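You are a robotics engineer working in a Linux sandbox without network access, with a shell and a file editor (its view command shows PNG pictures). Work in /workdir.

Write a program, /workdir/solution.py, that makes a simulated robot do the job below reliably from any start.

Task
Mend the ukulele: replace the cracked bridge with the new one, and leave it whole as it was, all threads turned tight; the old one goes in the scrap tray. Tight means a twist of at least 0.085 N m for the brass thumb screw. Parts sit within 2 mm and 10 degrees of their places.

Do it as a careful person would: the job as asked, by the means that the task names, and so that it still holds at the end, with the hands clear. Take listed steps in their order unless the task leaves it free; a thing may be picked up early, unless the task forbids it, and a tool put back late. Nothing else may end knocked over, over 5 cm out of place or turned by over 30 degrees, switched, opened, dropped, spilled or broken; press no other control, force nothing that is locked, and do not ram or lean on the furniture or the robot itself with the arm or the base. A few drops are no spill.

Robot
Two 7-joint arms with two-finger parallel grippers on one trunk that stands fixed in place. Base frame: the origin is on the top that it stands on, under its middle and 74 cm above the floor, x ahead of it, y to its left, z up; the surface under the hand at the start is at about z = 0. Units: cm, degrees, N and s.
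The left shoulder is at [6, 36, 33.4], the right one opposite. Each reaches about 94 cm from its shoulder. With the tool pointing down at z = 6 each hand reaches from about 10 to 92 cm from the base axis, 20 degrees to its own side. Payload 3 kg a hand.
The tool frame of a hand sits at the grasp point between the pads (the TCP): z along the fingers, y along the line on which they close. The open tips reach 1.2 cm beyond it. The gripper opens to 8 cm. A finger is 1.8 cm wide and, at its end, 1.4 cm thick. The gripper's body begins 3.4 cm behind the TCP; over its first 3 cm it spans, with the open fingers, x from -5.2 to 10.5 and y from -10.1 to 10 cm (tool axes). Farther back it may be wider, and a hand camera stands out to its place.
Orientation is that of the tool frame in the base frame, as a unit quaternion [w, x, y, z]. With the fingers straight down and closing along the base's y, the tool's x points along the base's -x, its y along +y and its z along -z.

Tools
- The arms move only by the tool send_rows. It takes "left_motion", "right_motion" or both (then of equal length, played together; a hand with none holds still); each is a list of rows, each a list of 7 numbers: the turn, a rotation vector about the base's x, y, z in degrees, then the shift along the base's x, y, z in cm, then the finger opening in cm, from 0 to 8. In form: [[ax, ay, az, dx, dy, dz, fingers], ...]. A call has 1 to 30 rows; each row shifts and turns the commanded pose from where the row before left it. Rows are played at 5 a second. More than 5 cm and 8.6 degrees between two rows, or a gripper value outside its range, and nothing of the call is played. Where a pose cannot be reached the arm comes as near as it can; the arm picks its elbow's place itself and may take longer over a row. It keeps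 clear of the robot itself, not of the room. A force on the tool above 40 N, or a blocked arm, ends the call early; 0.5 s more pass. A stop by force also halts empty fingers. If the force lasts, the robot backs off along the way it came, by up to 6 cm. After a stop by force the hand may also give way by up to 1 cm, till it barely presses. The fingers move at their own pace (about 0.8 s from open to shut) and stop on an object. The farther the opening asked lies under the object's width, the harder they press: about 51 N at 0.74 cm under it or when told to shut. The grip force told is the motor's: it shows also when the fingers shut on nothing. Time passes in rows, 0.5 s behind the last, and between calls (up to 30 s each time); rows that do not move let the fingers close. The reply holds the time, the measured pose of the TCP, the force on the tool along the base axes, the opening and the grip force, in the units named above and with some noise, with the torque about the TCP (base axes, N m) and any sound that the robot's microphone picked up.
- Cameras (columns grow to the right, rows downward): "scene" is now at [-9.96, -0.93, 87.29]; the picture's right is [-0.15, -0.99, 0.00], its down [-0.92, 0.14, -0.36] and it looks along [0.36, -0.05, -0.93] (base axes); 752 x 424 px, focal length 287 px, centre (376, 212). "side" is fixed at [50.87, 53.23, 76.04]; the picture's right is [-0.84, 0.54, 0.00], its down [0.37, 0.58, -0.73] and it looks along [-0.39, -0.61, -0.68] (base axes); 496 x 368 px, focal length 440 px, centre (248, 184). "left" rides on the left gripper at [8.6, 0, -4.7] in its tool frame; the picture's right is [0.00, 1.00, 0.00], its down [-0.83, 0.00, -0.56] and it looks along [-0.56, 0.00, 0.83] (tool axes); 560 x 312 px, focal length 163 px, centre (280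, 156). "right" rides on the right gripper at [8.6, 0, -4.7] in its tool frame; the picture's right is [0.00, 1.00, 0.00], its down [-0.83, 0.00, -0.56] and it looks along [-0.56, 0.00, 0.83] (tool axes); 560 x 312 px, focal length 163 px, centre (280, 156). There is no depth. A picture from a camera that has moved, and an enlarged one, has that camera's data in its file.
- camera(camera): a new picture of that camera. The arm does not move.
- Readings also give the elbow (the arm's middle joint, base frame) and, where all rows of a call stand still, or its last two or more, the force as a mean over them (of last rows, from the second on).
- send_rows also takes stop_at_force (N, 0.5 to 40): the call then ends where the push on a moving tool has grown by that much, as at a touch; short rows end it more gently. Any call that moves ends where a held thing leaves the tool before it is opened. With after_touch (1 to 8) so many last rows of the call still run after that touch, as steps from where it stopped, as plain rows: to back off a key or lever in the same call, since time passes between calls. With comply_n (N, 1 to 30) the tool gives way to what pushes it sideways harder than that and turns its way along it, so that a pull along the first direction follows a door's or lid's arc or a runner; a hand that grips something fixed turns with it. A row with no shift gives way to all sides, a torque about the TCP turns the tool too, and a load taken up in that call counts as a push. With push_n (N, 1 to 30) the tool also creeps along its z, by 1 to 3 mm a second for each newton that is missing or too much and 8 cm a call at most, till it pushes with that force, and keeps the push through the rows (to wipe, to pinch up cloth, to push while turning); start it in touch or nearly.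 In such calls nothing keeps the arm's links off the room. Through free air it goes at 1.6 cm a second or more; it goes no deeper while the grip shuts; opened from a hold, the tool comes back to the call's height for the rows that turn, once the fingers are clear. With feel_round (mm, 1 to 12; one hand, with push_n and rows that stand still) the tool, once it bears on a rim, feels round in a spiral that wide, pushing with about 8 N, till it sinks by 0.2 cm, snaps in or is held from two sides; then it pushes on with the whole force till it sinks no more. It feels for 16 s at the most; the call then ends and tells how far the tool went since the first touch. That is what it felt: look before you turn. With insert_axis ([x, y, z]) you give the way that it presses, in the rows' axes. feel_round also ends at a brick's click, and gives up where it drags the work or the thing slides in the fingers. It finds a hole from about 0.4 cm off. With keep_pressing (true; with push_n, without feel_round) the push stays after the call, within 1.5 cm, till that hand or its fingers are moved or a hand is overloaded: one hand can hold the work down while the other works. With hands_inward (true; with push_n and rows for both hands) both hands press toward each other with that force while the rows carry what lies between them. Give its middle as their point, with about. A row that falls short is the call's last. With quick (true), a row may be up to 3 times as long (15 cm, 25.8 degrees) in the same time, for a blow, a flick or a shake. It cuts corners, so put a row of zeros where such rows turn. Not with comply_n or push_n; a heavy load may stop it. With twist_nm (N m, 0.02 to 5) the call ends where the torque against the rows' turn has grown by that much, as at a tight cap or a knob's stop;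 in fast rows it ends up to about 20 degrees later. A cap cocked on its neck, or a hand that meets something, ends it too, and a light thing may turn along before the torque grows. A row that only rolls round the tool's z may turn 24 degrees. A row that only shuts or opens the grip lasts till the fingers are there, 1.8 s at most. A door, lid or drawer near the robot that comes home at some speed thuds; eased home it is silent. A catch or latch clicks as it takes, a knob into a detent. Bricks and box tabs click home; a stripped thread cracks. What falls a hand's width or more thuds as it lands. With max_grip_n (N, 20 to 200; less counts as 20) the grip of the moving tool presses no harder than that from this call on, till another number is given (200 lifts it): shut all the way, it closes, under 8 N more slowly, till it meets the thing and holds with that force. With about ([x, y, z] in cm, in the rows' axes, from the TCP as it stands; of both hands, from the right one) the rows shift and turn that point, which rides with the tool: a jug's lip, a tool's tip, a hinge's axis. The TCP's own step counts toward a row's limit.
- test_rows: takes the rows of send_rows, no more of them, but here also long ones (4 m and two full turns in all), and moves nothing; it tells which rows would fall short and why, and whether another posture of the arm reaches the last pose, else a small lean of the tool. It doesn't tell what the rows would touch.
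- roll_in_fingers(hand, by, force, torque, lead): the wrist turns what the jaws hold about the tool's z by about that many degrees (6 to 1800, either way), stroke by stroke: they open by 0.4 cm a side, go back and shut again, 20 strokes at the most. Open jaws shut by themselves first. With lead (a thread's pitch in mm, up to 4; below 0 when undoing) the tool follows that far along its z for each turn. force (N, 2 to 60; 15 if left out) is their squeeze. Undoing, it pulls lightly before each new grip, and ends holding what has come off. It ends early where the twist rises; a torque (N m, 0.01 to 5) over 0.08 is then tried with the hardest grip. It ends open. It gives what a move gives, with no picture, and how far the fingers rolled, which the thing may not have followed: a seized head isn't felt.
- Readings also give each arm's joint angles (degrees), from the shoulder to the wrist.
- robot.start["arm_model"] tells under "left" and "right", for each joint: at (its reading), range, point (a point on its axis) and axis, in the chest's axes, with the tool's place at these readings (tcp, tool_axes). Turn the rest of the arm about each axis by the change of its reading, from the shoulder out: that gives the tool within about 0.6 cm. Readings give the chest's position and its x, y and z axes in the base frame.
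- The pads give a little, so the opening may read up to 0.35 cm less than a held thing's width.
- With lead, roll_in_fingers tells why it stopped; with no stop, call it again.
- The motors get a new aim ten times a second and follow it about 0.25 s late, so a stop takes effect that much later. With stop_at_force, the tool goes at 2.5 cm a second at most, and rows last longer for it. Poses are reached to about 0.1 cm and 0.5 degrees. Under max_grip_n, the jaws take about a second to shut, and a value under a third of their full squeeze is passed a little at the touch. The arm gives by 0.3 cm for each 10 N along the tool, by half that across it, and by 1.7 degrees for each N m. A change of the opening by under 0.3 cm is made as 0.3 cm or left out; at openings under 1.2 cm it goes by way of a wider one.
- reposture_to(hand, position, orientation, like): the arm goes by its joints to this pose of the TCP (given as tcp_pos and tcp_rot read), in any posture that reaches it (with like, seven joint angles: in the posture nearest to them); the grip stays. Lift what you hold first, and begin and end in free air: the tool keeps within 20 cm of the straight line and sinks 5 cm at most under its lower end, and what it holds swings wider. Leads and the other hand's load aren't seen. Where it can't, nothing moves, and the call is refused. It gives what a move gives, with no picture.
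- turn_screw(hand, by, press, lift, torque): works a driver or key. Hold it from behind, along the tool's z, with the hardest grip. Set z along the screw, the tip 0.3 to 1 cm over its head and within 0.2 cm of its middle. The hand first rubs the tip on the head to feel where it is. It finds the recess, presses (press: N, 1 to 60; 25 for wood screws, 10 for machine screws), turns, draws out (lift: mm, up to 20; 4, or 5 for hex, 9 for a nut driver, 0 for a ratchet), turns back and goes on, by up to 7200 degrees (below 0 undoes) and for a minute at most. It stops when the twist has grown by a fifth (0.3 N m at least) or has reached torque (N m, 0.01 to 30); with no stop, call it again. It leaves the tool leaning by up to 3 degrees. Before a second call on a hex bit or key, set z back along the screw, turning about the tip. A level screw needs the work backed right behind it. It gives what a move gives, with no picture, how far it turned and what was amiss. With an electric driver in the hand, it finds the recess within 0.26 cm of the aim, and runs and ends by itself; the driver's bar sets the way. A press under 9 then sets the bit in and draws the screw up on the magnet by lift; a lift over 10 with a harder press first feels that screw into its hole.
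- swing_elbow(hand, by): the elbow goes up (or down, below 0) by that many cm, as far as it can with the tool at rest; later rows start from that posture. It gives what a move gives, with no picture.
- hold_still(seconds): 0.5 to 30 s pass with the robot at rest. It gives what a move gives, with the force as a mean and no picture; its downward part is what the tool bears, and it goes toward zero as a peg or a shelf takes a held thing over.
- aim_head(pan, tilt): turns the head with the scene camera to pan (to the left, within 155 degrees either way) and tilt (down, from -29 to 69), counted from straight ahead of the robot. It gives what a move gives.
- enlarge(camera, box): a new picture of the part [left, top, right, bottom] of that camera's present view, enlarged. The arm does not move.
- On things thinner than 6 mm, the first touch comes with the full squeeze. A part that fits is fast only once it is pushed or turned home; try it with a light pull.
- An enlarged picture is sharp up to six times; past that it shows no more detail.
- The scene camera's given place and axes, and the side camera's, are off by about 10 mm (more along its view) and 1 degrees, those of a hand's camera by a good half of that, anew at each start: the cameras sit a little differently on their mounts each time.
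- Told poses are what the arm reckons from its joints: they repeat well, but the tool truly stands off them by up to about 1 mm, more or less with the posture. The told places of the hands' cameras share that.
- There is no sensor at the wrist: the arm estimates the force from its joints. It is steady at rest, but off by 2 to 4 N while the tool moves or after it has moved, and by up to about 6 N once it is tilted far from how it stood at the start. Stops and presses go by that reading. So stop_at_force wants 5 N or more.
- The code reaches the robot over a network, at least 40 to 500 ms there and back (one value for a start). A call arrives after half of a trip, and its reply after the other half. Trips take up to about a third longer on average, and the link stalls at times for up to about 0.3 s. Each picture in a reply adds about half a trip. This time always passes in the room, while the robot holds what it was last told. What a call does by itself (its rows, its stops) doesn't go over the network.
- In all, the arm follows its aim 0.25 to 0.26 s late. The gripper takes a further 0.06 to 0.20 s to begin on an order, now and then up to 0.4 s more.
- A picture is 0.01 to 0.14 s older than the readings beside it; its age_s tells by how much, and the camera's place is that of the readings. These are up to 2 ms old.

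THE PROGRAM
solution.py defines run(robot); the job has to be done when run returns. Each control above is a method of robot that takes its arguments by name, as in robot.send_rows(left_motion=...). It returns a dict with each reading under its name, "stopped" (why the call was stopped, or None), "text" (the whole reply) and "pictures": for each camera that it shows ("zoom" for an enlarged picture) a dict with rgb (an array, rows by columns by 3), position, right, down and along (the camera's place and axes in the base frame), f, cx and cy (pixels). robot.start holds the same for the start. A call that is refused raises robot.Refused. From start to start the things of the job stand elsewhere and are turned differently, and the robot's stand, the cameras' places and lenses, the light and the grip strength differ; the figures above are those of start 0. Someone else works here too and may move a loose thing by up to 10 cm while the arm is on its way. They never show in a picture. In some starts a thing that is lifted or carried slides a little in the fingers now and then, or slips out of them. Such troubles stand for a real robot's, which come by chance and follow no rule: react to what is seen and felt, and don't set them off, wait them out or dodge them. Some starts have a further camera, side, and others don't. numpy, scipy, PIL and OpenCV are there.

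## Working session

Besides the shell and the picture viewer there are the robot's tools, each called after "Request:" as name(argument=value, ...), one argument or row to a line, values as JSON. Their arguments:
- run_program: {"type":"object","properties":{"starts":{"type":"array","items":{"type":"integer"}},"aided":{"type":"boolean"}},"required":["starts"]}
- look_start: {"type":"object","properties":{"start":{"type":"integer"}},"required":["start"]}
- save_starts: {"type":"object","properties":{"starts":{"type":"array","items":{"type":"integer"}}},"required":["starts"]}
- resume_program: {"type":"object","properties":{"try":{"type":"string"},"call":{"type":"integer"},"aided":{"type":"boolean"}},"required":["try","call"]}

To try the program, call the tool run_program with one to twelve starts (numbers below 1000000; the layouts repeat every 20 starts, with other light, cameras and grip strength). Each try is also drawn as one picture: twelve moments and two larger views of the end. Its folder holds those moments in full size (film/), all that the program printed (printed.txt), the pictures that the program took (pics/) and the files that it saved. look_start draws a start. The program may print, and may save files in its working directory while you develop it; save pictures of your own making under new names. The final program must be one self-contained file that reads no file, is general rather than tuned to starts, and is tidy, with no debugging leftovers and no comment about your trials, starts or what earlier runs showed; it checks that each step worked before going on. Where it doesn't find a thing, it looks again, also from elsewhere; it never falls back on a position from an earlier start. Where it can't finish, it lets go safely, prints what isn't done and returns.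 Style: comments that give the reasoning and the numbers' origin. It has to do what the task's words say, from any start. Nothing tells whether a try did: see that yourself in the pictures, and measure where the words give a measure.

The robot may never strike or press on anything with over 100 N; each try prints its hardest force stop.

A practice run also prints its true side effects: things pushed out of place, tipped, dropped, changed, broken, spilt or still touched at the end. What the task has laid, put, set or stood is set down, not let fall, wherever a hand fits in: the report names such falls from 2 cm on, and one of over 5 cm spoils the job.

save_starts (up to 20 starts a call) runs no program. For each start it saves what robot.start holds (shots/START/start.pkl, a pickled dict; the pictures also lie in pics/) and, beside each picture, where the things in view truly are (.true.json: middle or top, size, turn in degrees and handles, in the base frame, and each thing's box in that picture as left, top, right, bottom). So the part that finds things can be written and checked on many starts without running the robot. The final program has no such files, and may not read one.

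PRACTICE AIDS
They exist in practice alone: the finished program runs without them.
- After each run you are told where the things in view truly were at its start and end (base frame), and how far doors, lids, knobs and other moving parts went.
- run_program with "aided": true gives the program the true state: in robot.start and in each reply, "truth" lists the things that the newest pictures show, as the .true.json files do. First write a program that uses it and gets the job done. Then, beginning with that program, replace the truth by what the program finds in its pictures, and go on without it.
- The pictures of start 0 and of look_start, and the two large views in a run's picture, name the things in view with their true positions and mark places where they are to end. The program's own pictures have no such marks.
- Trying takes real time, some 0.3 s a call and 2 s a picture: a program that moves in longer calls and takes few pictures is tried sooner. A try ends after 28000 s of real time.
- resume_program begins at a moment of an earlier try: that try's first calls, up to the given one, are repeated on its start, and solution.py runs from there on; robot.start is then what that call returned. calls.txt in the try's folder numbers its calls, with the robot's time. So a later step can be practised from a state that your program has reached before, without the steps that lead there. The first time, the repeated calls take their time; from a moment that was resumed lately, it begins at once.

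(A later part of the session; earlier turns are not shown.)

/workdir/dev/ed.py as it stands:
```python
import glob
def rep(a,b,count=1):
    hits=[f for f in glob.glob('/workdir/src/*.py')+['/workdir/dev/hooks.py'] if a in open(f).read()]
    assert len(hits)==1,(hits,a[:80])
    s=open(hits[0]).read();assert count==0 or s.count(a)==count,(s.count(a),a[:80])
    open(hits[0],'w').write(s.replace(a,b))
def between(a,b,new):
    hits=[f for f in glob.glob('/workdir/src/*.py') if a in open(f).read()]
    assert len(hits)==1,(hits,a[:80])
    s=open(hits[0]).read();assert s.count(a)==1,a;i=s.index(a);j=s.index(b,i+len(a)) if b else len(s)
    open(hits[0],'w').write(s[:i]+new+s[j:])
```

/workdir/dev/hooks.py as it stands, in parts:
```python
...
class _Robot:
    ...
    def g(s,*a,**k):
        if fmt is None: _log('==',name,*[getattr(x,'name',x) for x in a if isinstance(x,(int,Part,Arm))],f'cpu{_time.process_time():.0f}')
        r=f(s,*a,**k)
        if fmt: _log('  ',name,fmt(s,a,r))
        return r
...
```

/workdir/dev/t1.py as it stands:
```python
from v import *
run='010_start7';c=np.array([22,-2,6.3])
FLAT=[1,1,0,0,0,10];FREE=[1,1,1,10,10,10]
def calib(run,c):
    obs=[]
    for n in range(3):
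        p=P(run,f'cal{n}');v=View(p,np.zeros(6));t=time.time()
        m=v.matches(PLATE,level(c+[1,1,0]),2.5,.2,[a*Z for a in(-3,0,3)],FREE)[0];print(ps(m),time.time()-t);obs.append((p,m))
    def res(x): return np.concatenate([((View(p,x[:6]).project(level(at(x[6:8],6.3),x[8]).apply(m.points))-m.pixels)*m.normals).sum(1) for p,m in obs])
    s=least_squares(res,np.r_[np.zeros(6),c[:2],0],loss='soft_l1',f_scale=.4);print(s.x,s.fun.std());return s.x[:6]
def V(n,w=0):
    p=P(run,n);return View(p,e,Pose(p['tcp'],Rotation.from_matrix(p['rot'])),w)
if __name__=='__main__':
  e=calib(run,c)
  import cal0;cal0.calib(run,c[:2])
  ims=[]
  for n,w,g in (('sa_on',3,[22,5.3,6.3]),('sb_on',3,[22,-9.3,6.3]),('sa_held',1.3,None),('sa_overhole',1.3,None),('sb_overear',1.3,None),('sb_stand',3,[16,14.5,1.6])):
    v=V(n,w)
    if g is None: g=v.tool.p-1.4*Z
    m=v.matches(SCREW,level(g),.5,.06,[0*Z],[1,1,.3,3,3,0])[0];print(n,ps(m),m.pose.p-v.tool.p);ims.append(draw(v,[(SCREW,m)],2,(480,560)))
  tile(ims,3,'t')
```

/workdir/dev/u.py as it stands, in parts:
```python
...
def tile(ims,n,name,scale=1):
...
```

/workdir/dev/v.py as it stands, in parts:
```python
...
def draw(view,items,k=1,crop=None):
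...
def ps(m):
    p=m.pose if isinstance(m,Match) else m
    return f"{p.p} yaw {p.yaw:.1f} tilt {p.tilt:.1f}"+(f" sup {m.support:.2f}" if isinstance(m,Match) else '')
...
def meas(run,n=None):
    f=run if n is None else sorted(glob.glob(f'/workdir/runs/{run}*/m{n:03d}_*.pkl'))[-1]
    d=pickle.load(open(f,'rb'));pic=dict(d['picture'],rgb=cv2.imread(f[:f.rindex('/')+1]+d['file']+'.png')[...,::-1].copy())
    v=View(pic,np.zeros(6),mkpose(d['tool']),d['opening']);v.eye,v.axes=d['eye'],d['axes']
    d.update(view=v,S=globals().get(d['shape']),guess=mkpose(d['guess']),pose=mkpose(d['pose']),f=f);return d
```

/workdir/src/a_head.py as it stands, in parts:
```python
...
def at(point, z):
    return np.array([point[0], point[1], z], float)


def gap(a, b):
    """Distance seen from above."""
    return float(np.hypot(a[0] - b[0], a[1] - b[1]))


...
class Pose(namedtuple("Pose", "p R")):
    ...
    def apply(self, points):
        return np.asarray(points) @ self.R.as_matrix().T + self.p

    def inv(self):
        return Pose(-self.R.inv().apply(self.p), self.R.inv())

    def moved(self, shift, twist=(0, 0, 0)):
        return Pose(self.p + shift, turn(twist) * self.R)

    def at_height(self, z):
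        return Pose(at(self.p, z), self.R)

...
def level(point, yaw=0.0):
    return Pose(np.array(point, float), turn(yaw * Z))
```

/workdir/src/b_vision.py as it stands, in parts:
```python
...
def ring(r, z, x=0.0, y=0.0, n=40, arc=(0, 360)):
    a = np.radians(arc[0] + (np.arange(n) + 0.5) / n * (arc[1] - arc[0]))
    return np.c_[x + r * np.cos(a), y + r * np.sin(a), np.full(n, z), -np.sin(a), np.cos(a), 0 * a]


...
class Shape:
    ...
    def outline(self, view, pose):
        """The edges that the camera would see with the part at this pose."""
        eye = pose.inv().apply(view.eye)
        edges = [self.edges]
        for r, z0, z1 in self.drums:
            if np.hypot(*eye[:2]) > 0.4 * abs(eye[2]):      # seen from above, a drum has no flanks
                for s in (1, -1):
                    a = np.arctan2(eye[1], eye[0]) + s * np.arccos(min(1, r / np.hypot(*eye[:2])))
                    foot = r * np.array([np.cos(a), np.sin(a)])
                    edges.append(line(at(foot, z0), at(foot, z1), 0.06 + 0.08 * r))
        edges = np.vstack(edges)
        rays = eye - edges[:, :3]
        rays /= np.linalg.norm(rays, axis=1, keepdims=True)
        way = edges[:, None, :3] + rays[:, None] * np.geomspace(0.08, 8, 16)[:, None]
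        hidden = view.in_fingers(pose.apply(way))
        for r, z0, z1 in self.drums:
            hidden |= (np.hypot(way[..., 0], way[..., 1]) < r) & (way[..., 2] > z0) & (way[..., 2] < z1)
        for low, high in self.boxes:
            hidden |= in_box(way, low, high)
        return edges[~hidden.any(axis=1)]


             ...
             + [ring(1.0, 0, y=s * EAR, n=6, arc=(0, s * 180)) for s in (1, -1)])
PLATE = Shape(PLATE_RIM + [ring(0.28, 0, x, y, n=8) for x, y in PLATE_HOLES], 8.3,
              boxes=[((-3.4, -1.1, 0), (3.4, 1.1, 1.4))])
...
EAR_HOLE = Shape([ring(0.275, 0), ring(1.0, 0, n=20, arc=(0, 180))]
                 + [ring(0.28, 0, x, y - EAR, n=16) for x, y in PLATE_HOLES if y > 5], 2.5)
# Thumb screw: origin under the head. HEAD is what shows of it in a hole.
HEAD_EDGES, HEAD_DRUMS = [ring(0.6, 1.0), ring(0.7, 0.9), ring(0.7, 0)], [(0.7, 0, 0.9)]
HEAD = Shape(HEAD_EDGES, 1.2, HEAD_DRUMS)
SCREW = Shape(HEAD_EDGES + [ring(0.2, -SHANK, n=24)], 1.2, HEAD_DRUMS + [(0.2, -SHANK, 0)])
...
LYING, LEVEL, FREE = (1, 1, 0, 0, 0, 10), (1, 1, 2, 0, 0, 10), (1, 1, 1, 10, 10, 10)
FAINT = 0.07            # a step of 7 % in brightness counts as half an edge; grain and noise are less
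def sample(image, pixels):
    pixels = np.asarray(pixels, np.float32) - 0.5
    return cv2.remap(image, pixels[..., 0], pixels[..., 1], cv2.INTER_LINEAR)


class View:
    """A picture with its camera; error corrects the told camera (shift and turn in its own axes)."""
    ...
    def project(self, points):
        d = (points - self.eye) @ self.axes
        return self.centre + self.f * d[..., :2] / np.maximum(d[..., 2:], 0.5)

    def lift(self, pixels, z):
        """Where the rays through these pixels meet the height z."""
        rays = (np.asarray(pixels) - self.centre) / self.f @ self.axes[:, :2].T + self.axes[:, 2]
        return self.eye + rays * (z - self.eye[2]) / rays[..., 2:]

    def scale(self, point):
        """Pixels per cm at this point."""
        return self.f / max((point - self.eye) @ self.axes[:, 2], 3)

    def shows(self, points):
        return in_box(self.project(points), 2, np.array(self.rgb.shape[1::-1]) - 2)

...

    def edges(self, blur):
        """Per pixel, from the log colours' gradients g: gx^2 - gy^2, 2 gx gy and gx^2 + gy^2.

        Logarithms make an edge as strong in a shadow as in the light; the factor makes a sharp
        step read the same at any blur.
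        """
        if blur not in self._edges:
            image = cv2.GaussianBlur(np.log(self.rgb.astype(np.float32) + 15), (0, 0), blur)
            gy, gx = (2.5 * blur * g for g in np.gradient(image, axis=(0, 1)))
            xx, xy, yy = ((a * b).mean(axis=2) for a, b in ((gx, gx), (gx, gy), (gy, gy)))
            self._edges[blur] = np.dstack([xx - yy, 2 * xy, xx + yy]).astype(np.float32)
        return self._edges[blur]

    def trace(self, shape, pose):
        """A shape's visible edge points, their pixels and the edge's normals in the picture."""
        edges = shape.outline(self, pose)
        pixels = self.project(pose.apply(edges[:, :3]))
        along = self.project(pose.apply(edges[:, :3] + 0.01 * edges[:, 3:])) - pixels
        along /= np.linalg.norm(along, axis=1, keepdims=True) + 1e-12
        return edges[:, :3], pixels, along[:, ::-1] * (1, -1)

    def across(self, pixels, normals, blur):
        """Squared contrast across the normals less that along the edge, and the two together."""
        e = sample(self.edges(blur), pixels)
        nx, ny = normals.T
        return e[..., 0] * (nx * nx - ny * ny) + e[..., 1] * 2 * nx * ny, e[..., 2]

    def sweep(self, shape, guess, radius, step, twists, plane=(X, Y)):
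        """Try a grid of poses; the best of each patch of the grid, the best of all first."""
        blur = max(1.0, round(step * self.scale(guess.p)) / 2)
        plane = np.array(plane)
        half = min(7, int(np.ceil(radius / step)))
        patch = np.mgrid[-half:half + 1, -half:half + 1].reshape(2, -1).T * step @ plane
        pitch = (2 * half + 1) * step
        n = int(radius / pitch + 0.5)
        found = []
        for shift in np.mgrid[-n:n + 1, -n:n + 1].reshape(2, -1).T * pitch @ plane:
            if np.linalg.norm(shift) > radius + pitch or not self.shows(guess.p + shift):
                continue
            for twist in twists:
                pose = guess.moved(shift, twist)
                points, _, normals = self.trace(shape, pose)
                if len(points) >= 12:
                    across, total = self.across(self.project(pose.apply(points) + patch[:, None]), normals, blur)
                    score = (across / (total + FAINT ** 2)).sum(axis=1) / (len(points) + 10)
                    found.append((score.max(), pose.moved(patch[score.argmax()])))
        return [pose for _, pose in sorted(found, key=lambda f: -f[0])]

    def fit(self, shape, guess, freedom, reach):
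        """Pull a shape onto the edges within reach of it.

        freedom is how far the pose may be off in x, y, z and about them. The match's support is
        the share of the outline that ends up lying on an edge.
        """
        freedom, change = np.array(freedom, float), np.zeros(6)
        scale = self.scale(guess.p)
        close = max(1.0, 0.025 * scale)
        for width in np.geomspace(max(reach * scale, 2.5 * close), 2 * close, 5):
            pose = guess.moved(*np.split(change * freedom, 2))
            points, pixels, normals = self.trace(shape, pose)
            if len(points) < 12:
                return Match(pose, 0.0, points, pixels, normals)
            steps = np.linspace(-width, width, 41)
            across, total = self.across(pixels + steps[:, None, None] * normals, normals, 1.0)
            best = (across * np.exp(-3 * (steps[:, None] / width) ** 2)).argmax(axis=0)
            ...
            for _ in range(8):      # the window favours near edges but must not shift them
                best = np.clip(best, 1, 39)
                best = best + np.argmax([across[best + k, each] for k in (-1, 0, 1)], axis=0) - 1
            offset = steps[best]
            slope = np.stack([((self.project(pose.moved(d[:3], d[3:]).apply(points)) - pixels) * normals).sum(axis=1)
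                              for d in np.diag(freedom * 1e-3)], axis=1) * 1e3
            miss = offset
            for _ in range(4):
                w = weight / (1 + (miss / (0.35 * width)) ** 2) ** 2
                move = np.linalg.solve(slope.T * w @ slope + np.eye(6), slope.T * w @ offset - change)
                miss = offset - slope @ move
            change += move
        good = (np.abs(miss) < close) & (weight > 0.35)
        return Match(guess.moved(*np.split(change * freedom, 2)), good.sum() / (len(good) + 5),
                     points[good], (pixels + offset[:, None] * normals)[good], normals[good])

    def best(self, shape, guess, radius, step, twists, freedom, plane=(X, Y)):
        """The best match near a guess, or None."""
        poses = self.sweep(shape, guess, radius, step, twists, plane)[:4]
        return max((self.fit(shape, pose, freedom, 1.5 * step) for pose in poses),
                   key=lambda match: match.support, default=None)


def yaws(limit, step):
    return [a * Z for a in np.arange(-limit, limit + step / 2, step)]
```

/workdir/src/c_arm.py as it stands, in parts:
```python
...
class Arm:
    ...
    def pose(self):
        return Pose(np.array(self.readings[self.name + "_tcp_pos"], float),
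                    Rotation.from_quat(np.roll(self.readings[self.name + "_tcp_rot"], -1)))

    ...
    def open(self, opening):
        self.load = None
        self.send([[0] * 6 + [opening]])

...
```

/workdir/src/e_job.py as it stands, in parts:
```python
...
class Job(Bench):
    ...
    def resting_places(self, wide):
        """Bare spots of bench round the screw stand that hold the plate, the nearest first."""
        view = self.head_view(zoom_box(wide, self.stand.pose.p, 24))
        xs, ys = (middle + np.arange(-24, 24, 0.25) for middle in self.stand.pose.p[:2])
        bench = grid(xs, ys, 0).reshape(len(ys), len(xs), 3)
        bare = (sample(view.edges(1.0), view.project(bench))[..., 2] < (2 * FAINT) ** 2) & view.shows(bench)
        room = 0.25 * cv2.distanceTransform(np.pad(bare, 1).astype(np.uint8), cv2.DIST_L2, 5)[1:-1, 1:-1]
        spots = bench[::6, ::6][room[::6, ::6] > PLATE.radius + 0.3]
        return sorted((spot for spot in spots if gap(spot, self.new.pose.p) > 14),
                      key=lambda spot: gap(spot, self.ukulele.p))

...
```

View /workdir/pics/t.png

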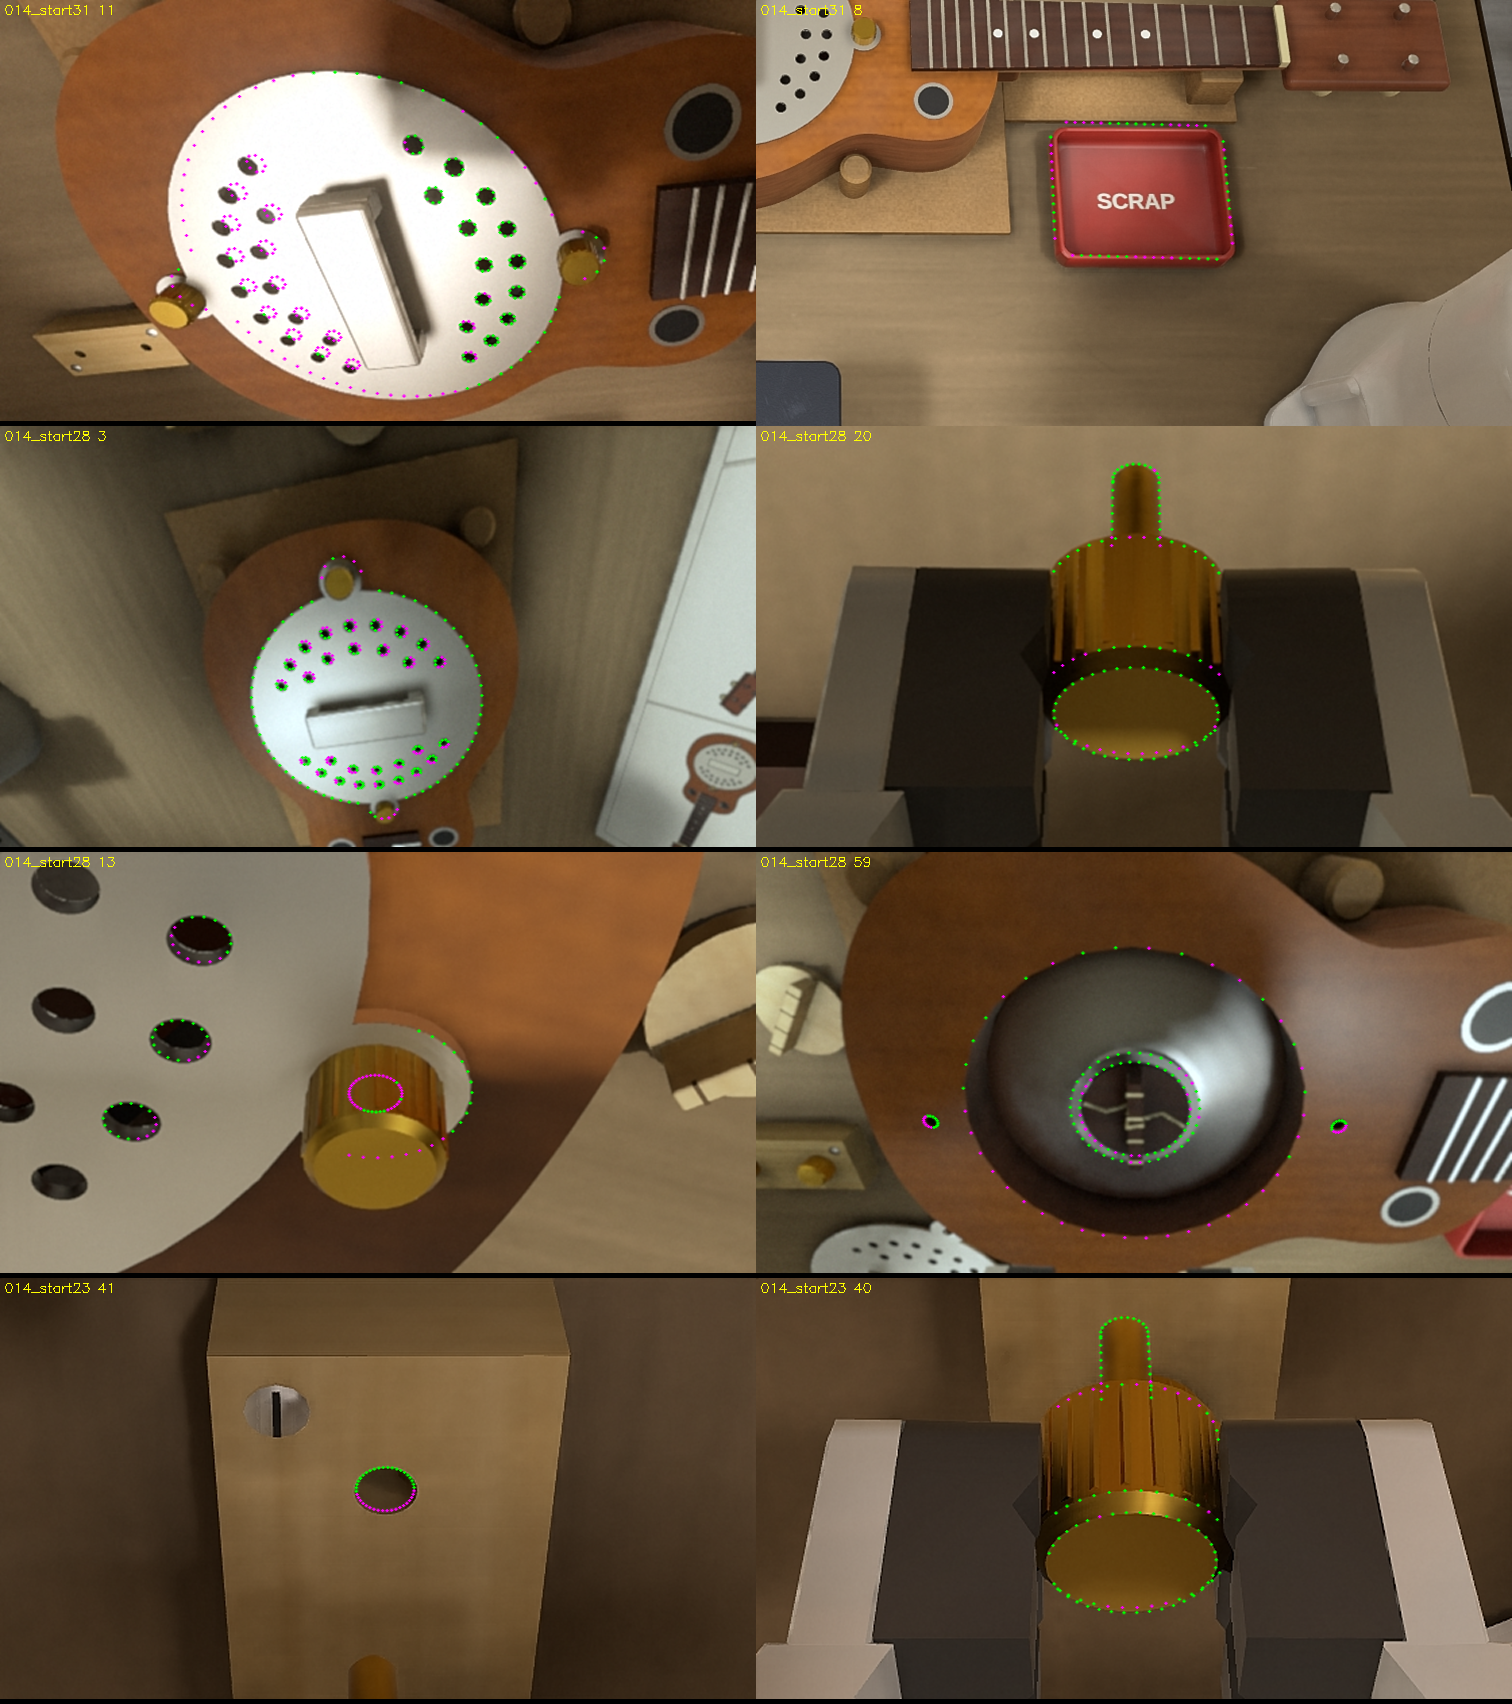

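```bash
cd /workdir/dev; python3 - <<'E'
from ed import *
between("    def edges(self, blur):","    def trace",'''    def edges(self, blur):
        """Per pixel, from the colours' gradients g: gx^2 - gy^2, 2 gx gy, and the squared contrast
        that these are held against. That grows with the brightness, so shadows weaken no edge.
        """
        if blur not in self._edges:
            image = cv2.GaussianBlur(self.rgb.astype(np.float32), (0, 0), blur)
            gy, gx = (2.5 * blur * g for g in np.gradient(image, axis=(0, 1)))    # reads a step's height
            xx, xy, yy = ((a * b).mean(axis=2) for a, b in ((gx, gx), (gx, gy), (gy, gy)))
            self._edges[blur] = np.dstack([xx - yy, 2 * xy, xx + yy + (FAINT * (image.mean(axis=2) + 15)) ** 2])
        return self._edges[blur]

''')
rep("(total + FAINT ** 2)","total",2)
rep("and the two together.","and what it is held against.")
rep("close = max(1.0, 0.025 * scale)","close = max(1.2, 0.03 * scale)")
rep("(0.35 * width)","(0.5 * width)")
rep("[(0.7, 0, 0.9)]","[(0.7, 0, 0.9), (0.66, 0.9, 1.0)]")
rep("np.geomspace(0.08, 8, 16)","np.geomspace(0.08, 8, 24)")
rep("        bare = (sample(view.edges(1.0), view.project(bench))[..., 2] < (2 * FAINT) ** 2) & view.shows(bench)",
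"        a, b, total = np.moveaxis(sample(view.edges(1.0), view.project(bench)), -1, 0)\n        bare = (np.hypot(a, b) < 0.8 * total) & view.shows(bench)")
E
cat > t7.py <<'E'
from v import *
def raw(v,pts,tan,w=.07):
    px=v.project(pts);t=v.project(pts+.01*tan)-px;t/=np.linalg.norm(t,axis=1)[:,None];n=t[:,::-1]*(1,-1)
    st=np.linspace(-1,1,81)*w*v.scale(pts.mean(0));a,_=v.across(px+st[:,None,None]*n,n,1.0);return px+st[a.argmax(0)][:,None]*n
def circ(v,c,r,w=.07):
    e=ring(r,c[2],c[0],c[1]);q=v.lift(raw(v,e[:,:3],e[:,3:],w),c[2])[:,:2]
    return least_squares(lambda x:np.linalg.norm(q-x[:2],axis=1)-x[2],[*c[:2],r],loss='cauchy',f_scale=.01).x[2]
for run in ('014_start23','014_start28'):
  for f in sorted(glob.glob(f'../runs/{run}/m*.pkl')):
    d=meas(f);v=d['view']
    if d['shape']=='HOLE': print('hole',round(circ(v,d['pose'].p,.29),3),end=' ')
    if d['shape']=='EAR_HOLE': print('platehole',round(circ(v,d['pose'].apply((0,-2.1,0)),.29),3),end=' ')
print()
import t1
t1.e=np.array([0.107,-0.15,-0.44,-0.507,-0.336,-0.145])
v=t1.V('sb_overear',1.3);m=v.best(EAR_HOLE,level([22,-9.5,6.3],180),.5,.06,yaws(0,1),LYING);print(ps(m),'earhole',circ(v,m.pose.p,.28))
obs=[]
for run,ns in (('014_start28',(17,18,36,37,14,19,22,38,41)),('014_start23',(14,17,18,19,22,39))):
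  for n in ns:
    d=meas(run,n);v=d['view'];g=d['guess']
    if d['shape']=='HEAD': g=g.at_height(6.3 if g.p[2]<6.5 else 6.8)
    m=v.best(d['S'],g,.3,.06,yaws(0,1),(1,1,1,5,5,0));obs.append((v,m));print(run,n,d['shape'],ps(m),round(g.p[2],2))
def res(x):
    out=[]
    for i,(v,m) in enumerate(obs):
        p=m.points.copy();r=np.hypot(p[:,0],p[:,1]);sh=r<.3
        top=(r<.65)&~sh;side=r>.65;p[top,:2]*=x[0]/.6;p[top,2]=x[1];p[side,2]=x[5]+p[side,2]*(x[2]-x[5])/.9;p[sh,:2]*=x[3]/.2;p[sh,2]*=x[4]/1.1;p[side,:2]*=x[6]/.7
        k=7+5*i
        out.append(((v.project(m.pose.moved(x[k:k+3],at(x[k+3:],0)).apply(p))-m.pixels)*m.normals).sum(1))
    return np.r_[np.concatenate(out),100*(x[0]-.6),100*(x[1]-1)]
s=least_squares(res,np.r_[.6,1,.9,.2,1.1,0,.7,np.zeros(5*len(obs))],loss='soft_l1',f_scale=.5);print(s.x[:7],s.fun.std(),s.x[9::5])
E
python3 t7.py
```

```text
platehole 0.315 platehole 0.317 hole 0.296 hole 0.295 hole 0.296 hole 0.296 platehole 0.314 platehole 0.316 hole 0.296 platehole 0.307 platehole 0.307 hole 0.288 hole 0.289 hole 0.288 hole 0.286 platehole 0.305 platehole 0.305 hole 0.286 hole 0.288 hole 0.286 hole 0.289 /workdir/src/b_vision.py:189: RuntimeWarning: invalid value encountered in divide
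  score = (across / total).sum(axis=1) / (len(points) + 10)
/workdir/src/b_vision.py:211: RuntimeWarning: invalid value encountered in divide
  weight = np.clip(across / total, 0, 1)[best, each]
Traceback (most recent call last):
  File "/workdir/dev/t7.py", line 16, in <module>
    v=t1.V('sb_overear',1.3);m=v.best(EAR_HOLE,level([22,-9.5,6.3],180),.5,.06,yaws(0,1),LYING);print(ps(m),'earhole',circ(v,m.pose.p,.28))
                               ~~~~~~^^^^^^^^^^^^^^^^^^^^^^^^^^^^^^^^^^^^^^^^^^^^^^^^^^^^^^^^^^
  File "/workdir/src/b_vision.py", line 231, in best
    return max((self.fit(shape, pose, freedom, 1.5 * step) for pose in poses),
  File "/workdir/src/b_vision.py", line 231, in <genexpr>
    return max((self.fit(shape, pose, freedom, 1.5 * step) for pose in poses),
                ~~~~~~~~^^^^^^^^^^^^^^^^^^^^^^^^^^^^^^^^^^
  File "/workdir/src/b_vision.py", line 203, in fit
    pose = guess.moved(*np.split(change * freedom, 2))
  File "/workdir/src/a_head.py", line 63, in moved
    return Pose(self.p + shift, turn(twist) * self.R)
                                ~~~~~~~~~~~~^~~~~~~~
  File "scipy/spatial/transform/_rotation.pyx", line 2692, in scipy.spatial.transform._rotation.Rotation.__mul__
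  File "scipy/spatial/transform/_rotation.pyx", line 870, in scipy.spatial.transform._rotation.Rotation.__init__
ValueError: Found zero norm quaternions in `quat`.
```

```bash
cd /workdir/dev; python3 - <<'E'
from ed import *
rep("* 2 * nx * ny, e[..., 2]","* 2 * nx * ny, e[..., 2] + 0.01")
rep("ring(0.28, 0","ring(0.3, 0",2)
E
cat >> v.py <<'E'
def recal(run,ns,quiet=False):
    shots=[]
    for n in ns:
        d=meas(run,n);v=View(d['view'].picture,np.zeros(6),d['view'].tool,d['opening'])
        m=max((v.best(PLATE,d['guess'].moved(dz*Z),2,.2,yaws(2,2),FREE) for dz in (-1,0,1)),key=lambda m:m.support);shots.append((v.picture,m))
    def misses(x): return np.concatenate([((View(p,x[:6]).project(level(at(x[6:8],6.3),x[8]).apply(m.points))-m.pixels)*m.normals).sum(1) for p,m in shots])
    s=least_squares(misses,np.r_[np.zeros(6),m.pose.p[:2],0],loss='soft_l1',f_scale=.4)
    if not quiet: print(run,s.x,round(s.fun.std(),2),[(round(m.support,2),round(m.pose.p[2],2)) for _,m in shots])
    return s.x[:6]
def remeas(run,n,e):
    d=meas(run,n);v=d['view'];d['view']=View(v.picture,e,v.tool,v.opening);return d
E
python3 - <<'E'
s=open('t7.py').read()
s=s.replace("for run in ('014_start23','014_start28'):\n","E={r:recal(r,(10,11,12)) for r in ('014_start23','014_start28')}\nrecal('014_start28',(3,4,5))\nfor run in E:\n").replace("d=meas(f)","d=remeas(f,None,E[run])").replace("d=meas(run,n)","d=remeas(run,n,E[run])")
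open('t7.py','w').write(s)
E
grep -h calibrate ../runs/014_start2[38]/log.txt; python3 t7.py
```

```text
33#18    calibrate (array([ 0.09,  0.4 , -0.04,  0.18,  0.26, -0.66]), '[21.98  2.97  6.3 ] y0.7 t0.0')
90#40    calibrate (array([-0.28,  0.05,  0.01,  0.1 ,  0.35,  0.1 ]), '[22.    2.95  6.3 ] y-0.2 t0.0')
33#18    calibrate (array([ 0.52,  0.1 , -0.14,  0.08,  0.19, -1.29]), '[31.97 -2.09  6.3 ] y1.0 t0.0')
93#39    calibrate (array([-0.12, -0.62, -0.35,  0.09, -0.16, -0.49]), '[31.98 -2.03  6.3 ] y0.1 t0.0')
014_start23 [ -1.866  -1.243  -0.188  -2.482   8.951 -13.418  21.631   2.011  16.08 ] 9.64 [(np.float64(0.1), np.float64(-1.05)), (np.float64(0.97), np.float64(6.3)), (np.float64(0.96), np.float64(6.33))]
014_start28 [-0.08  -0.574 -0.394  0.151 -0.243 -0.35  31.97  -2.034 -0.005] 0.39 [(np.float64(0.94), np.float64(6.34)), (np.float64(0.96), np.float64(6.28)), (np.float64(0.95), np.float64(6.3))]
014_start28 [ 0.541  0.056 -0.215 -0.033  0.037 -0.882 31.963 -2.078  0.417] 0.45 [(np.float64(0.95), np.float64(6.13)), (np.float64(0.91), np.float64(6.11)), (np.float64(0.93), np.float64(6.12))]
platehole 0.288 platehole 0.314 hole 0.292 hole 0.317 hole 0.283 hole 0.302 platehole 0.289 platehole 0.339 hole 0.26 platehole 0.309 platehole 0.308 hole 0.289 hole 0.291 hole 0.29 hole 0.29 platehole 0.305 platehole 0.307 hole 0.288 hole 0.291 hole 0.289 hole 0.291 
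[22.032 -9.501  6.3  ] yaw 178.9 tilt 0.0 sup 0.73 earhole 0.3109078368262601
014_start28 17 HEAD [31.903  5.227  6.774] yaw 0.0 tilt 0.3 sup 0.85 6.8
014_start28 18 HEAD [31.92   5.242  6.79 ] yaw 0.0 tilt 0.5 sup 0.87 6.8
014_start28 36 HEAD [31.977 -9.408  6.839] yaw 0.0 tilt 0.4 sup 0.90 6.8
014_start28 37 HEAD [31.971 -9.335  6.767] yaw 10.0 tilt 0.4 sup 0.88 6.8
014_start28 14 HEAD [31.949  5.249  6.325] yaw 0.0 tilt 0.2 sup 0.81 6.3
014_start28 19 SCREW [25.723 18.443  4.72 ] yaw 0.5 tilt 0.8 sup 0.85 4.77
014_start28 22 SCREW [26.064 18.114  3.837] yaw 0.3 tilt 2.5 sup 0.67 3.49
014_start28 38 SCREW [25.763 14.528  4.788] yaw -0.1 tilt 1.5 sup 0.79 4.81
014_start28 41 SCREW [26.059 14.307  3.662] yaw -1.6 tilt 2.8 sup 0.71 3.49
014_start23 14 EAR_HOLE [21.97  10.362  6.509] yaw -0.2 tilt 5.6 sup 0.17 6.3
014_start23 17 HEAD [22.295  9.942  6.15 ] yaw 0.0 tilt 11.0 sup 0.21 6.3
014_start23 18 HEAD [22.147 10.568  6.682] yaw 0.0 tilt 1.5 sup 0.07 6.8
014_start23 19 HEAD [21.773 10.761  6.64 ] yaw 0.1 tilt 4.2 sup 0.14 6.8
014_start23 22 HOLE [16.256 23.52   1.816] yaw 0.0 tilt 0.5 sup 0.33 1.6
014_start23 39 SCREW [16.505 19.446  5.011] yaw -0.4 tilt 6.3 sup 0.30 4.77
[0.601 1.    0.905 0.195 1.024 0.008 0.707] 0.7010031508847682 [-0.033 -0.02  -0.05  -0.022 -0.036  0.054 -0.133  0.08  -0.108 -0.074  0.022  6.576 -1.288  4.5    0.033]
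```

```bash
cd /workdir/dev; cat > t8.py <<'E'
from v import *
E={'014_start23':recal('014_start23',(11,12,13)),'014_start28':recal('014_start28',(10,11,12))}
ims=[]
for run in E:
  for f in sorted(glob.glob(f'../runs/{run}/m*SCREW.pkl'))[::2]:
    d=remeas(f,None,E[run]);v=d['view'];g=level(v.tool.p-1.4*Z);x,y,z=v.tool.R.as_matrix().T
    m=v.best(SCREW,g,.6,.06,[a*y for a in range(-12,13,3)],(1,1,1,10,10,0),plane=(x,z));h=v.tool.inv()*m.pose
    T=[(t['centre'],t['tilt']) for t in d['truth'] if 'thumb' in t['name'] and gap(t['centre'],g.p)<1]
    print(run,f[-14:-10],h.p,round(m.pose.tilt,1),round(m.support,2),m.pose.apply(-.05*Z),T);ims.append(draw(v,[(SCREW,m)],170/v.scale(g.p),(300,480)))
tile(ims[:5]+ims[-10:],5,'t')
E
python3 t8.py
```

```text
014_start23 [-0.279  0.022  0.014  0.052  0.375 -0.015 22.006  2.946 -0.058] 0.27 [(np.float64(0.97), np.float64(6.3)), (np.float64(0.96), np.float64(6.33)), (np.float64(0.96), np.float64(6.32))]
014_start28 [-0.08  -0.574 -0.394  0.151 -0.243 -0.35  31.97  -2.034 -0.005] 0.39 [(np.float64(0.94), np.float64(6.34)), (np.float64(0.96), np.float64(6.28)), (np.float64(0.95), np.float64(6.3))]
014_start23 m020 [-0.1   -0.01   1.515] 0.8 0.89 [16.156 23.663  4.665] [([16.2, 23.6, 4.7], 0)]
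014_start23 m023 [ 0.149 -0.002  1.286] 1.7 0.69 [15.996 23.023  3.808] [([16.0, 23.3, 3.6], 1)]
014_start23 m026 [-0.143  0.004  1.517] 1.8 0.87 [15.963 23.596  3.458] [([16.0, 23.5, 3.5], 3)]
014_start23 m029 [ 0.001 -0.002  1.405] 0.8 0.69 [16.048 23.3    3.555] [([16.1, 23.4, 3.5], 1)]
014_start23 m039 [-0.118 -0.025  1.523] 1.1 0.87 [16.141 19.648  4.617] [([16.1, 19.6, 4.7], 0)]
014_start28 m019 [-0.115  0.015  1.466] 0.7 0.85 [25.722 18.453  4.663] [([25.7, 18.4, 4.7], 0)]
014_start28 m022 [0.157 0.052 1.194] 2.5 0.67 [26.064 18.116  3.788] [([26.1, 18.3, 3.6], 1)]
014_start28 m025 [-0.079  0.042  1.469] 6.5 0.82 [26.002 18.351  3.43 ] [([26.0, 18.2, 3.5], 7)]
014_start28 m028 [0.189 0.017 1.236] 3.2 0.65 [25.975 18.129  3.731] [([26.0, 18.3, 3.6], 0)]
014_start28 m038 [-0.239  0.058  1.424] 1.6 0.8 [25.763 14.533  4.736] [([25.8, 14.4, 4.8], 1)]
014_start28 m041 [-0.055  0.038  1.34 ] 2.0 0.71 [26.059 14.446  3.51 ] [([26.1, 14.4, 3.5], 0)]
014_start28 m044 [-0.093  0.022  1.417] 4.3 0.82 [26.015 14.291  3.601] [([26.0, 14.2, 3.7], 5)]
014_start28 m047 [0.186 0.037 1.194] 2.7 0.69 [25.987 14.26   3.638] [([26.0, 14.4, 3.5], 1)]
```

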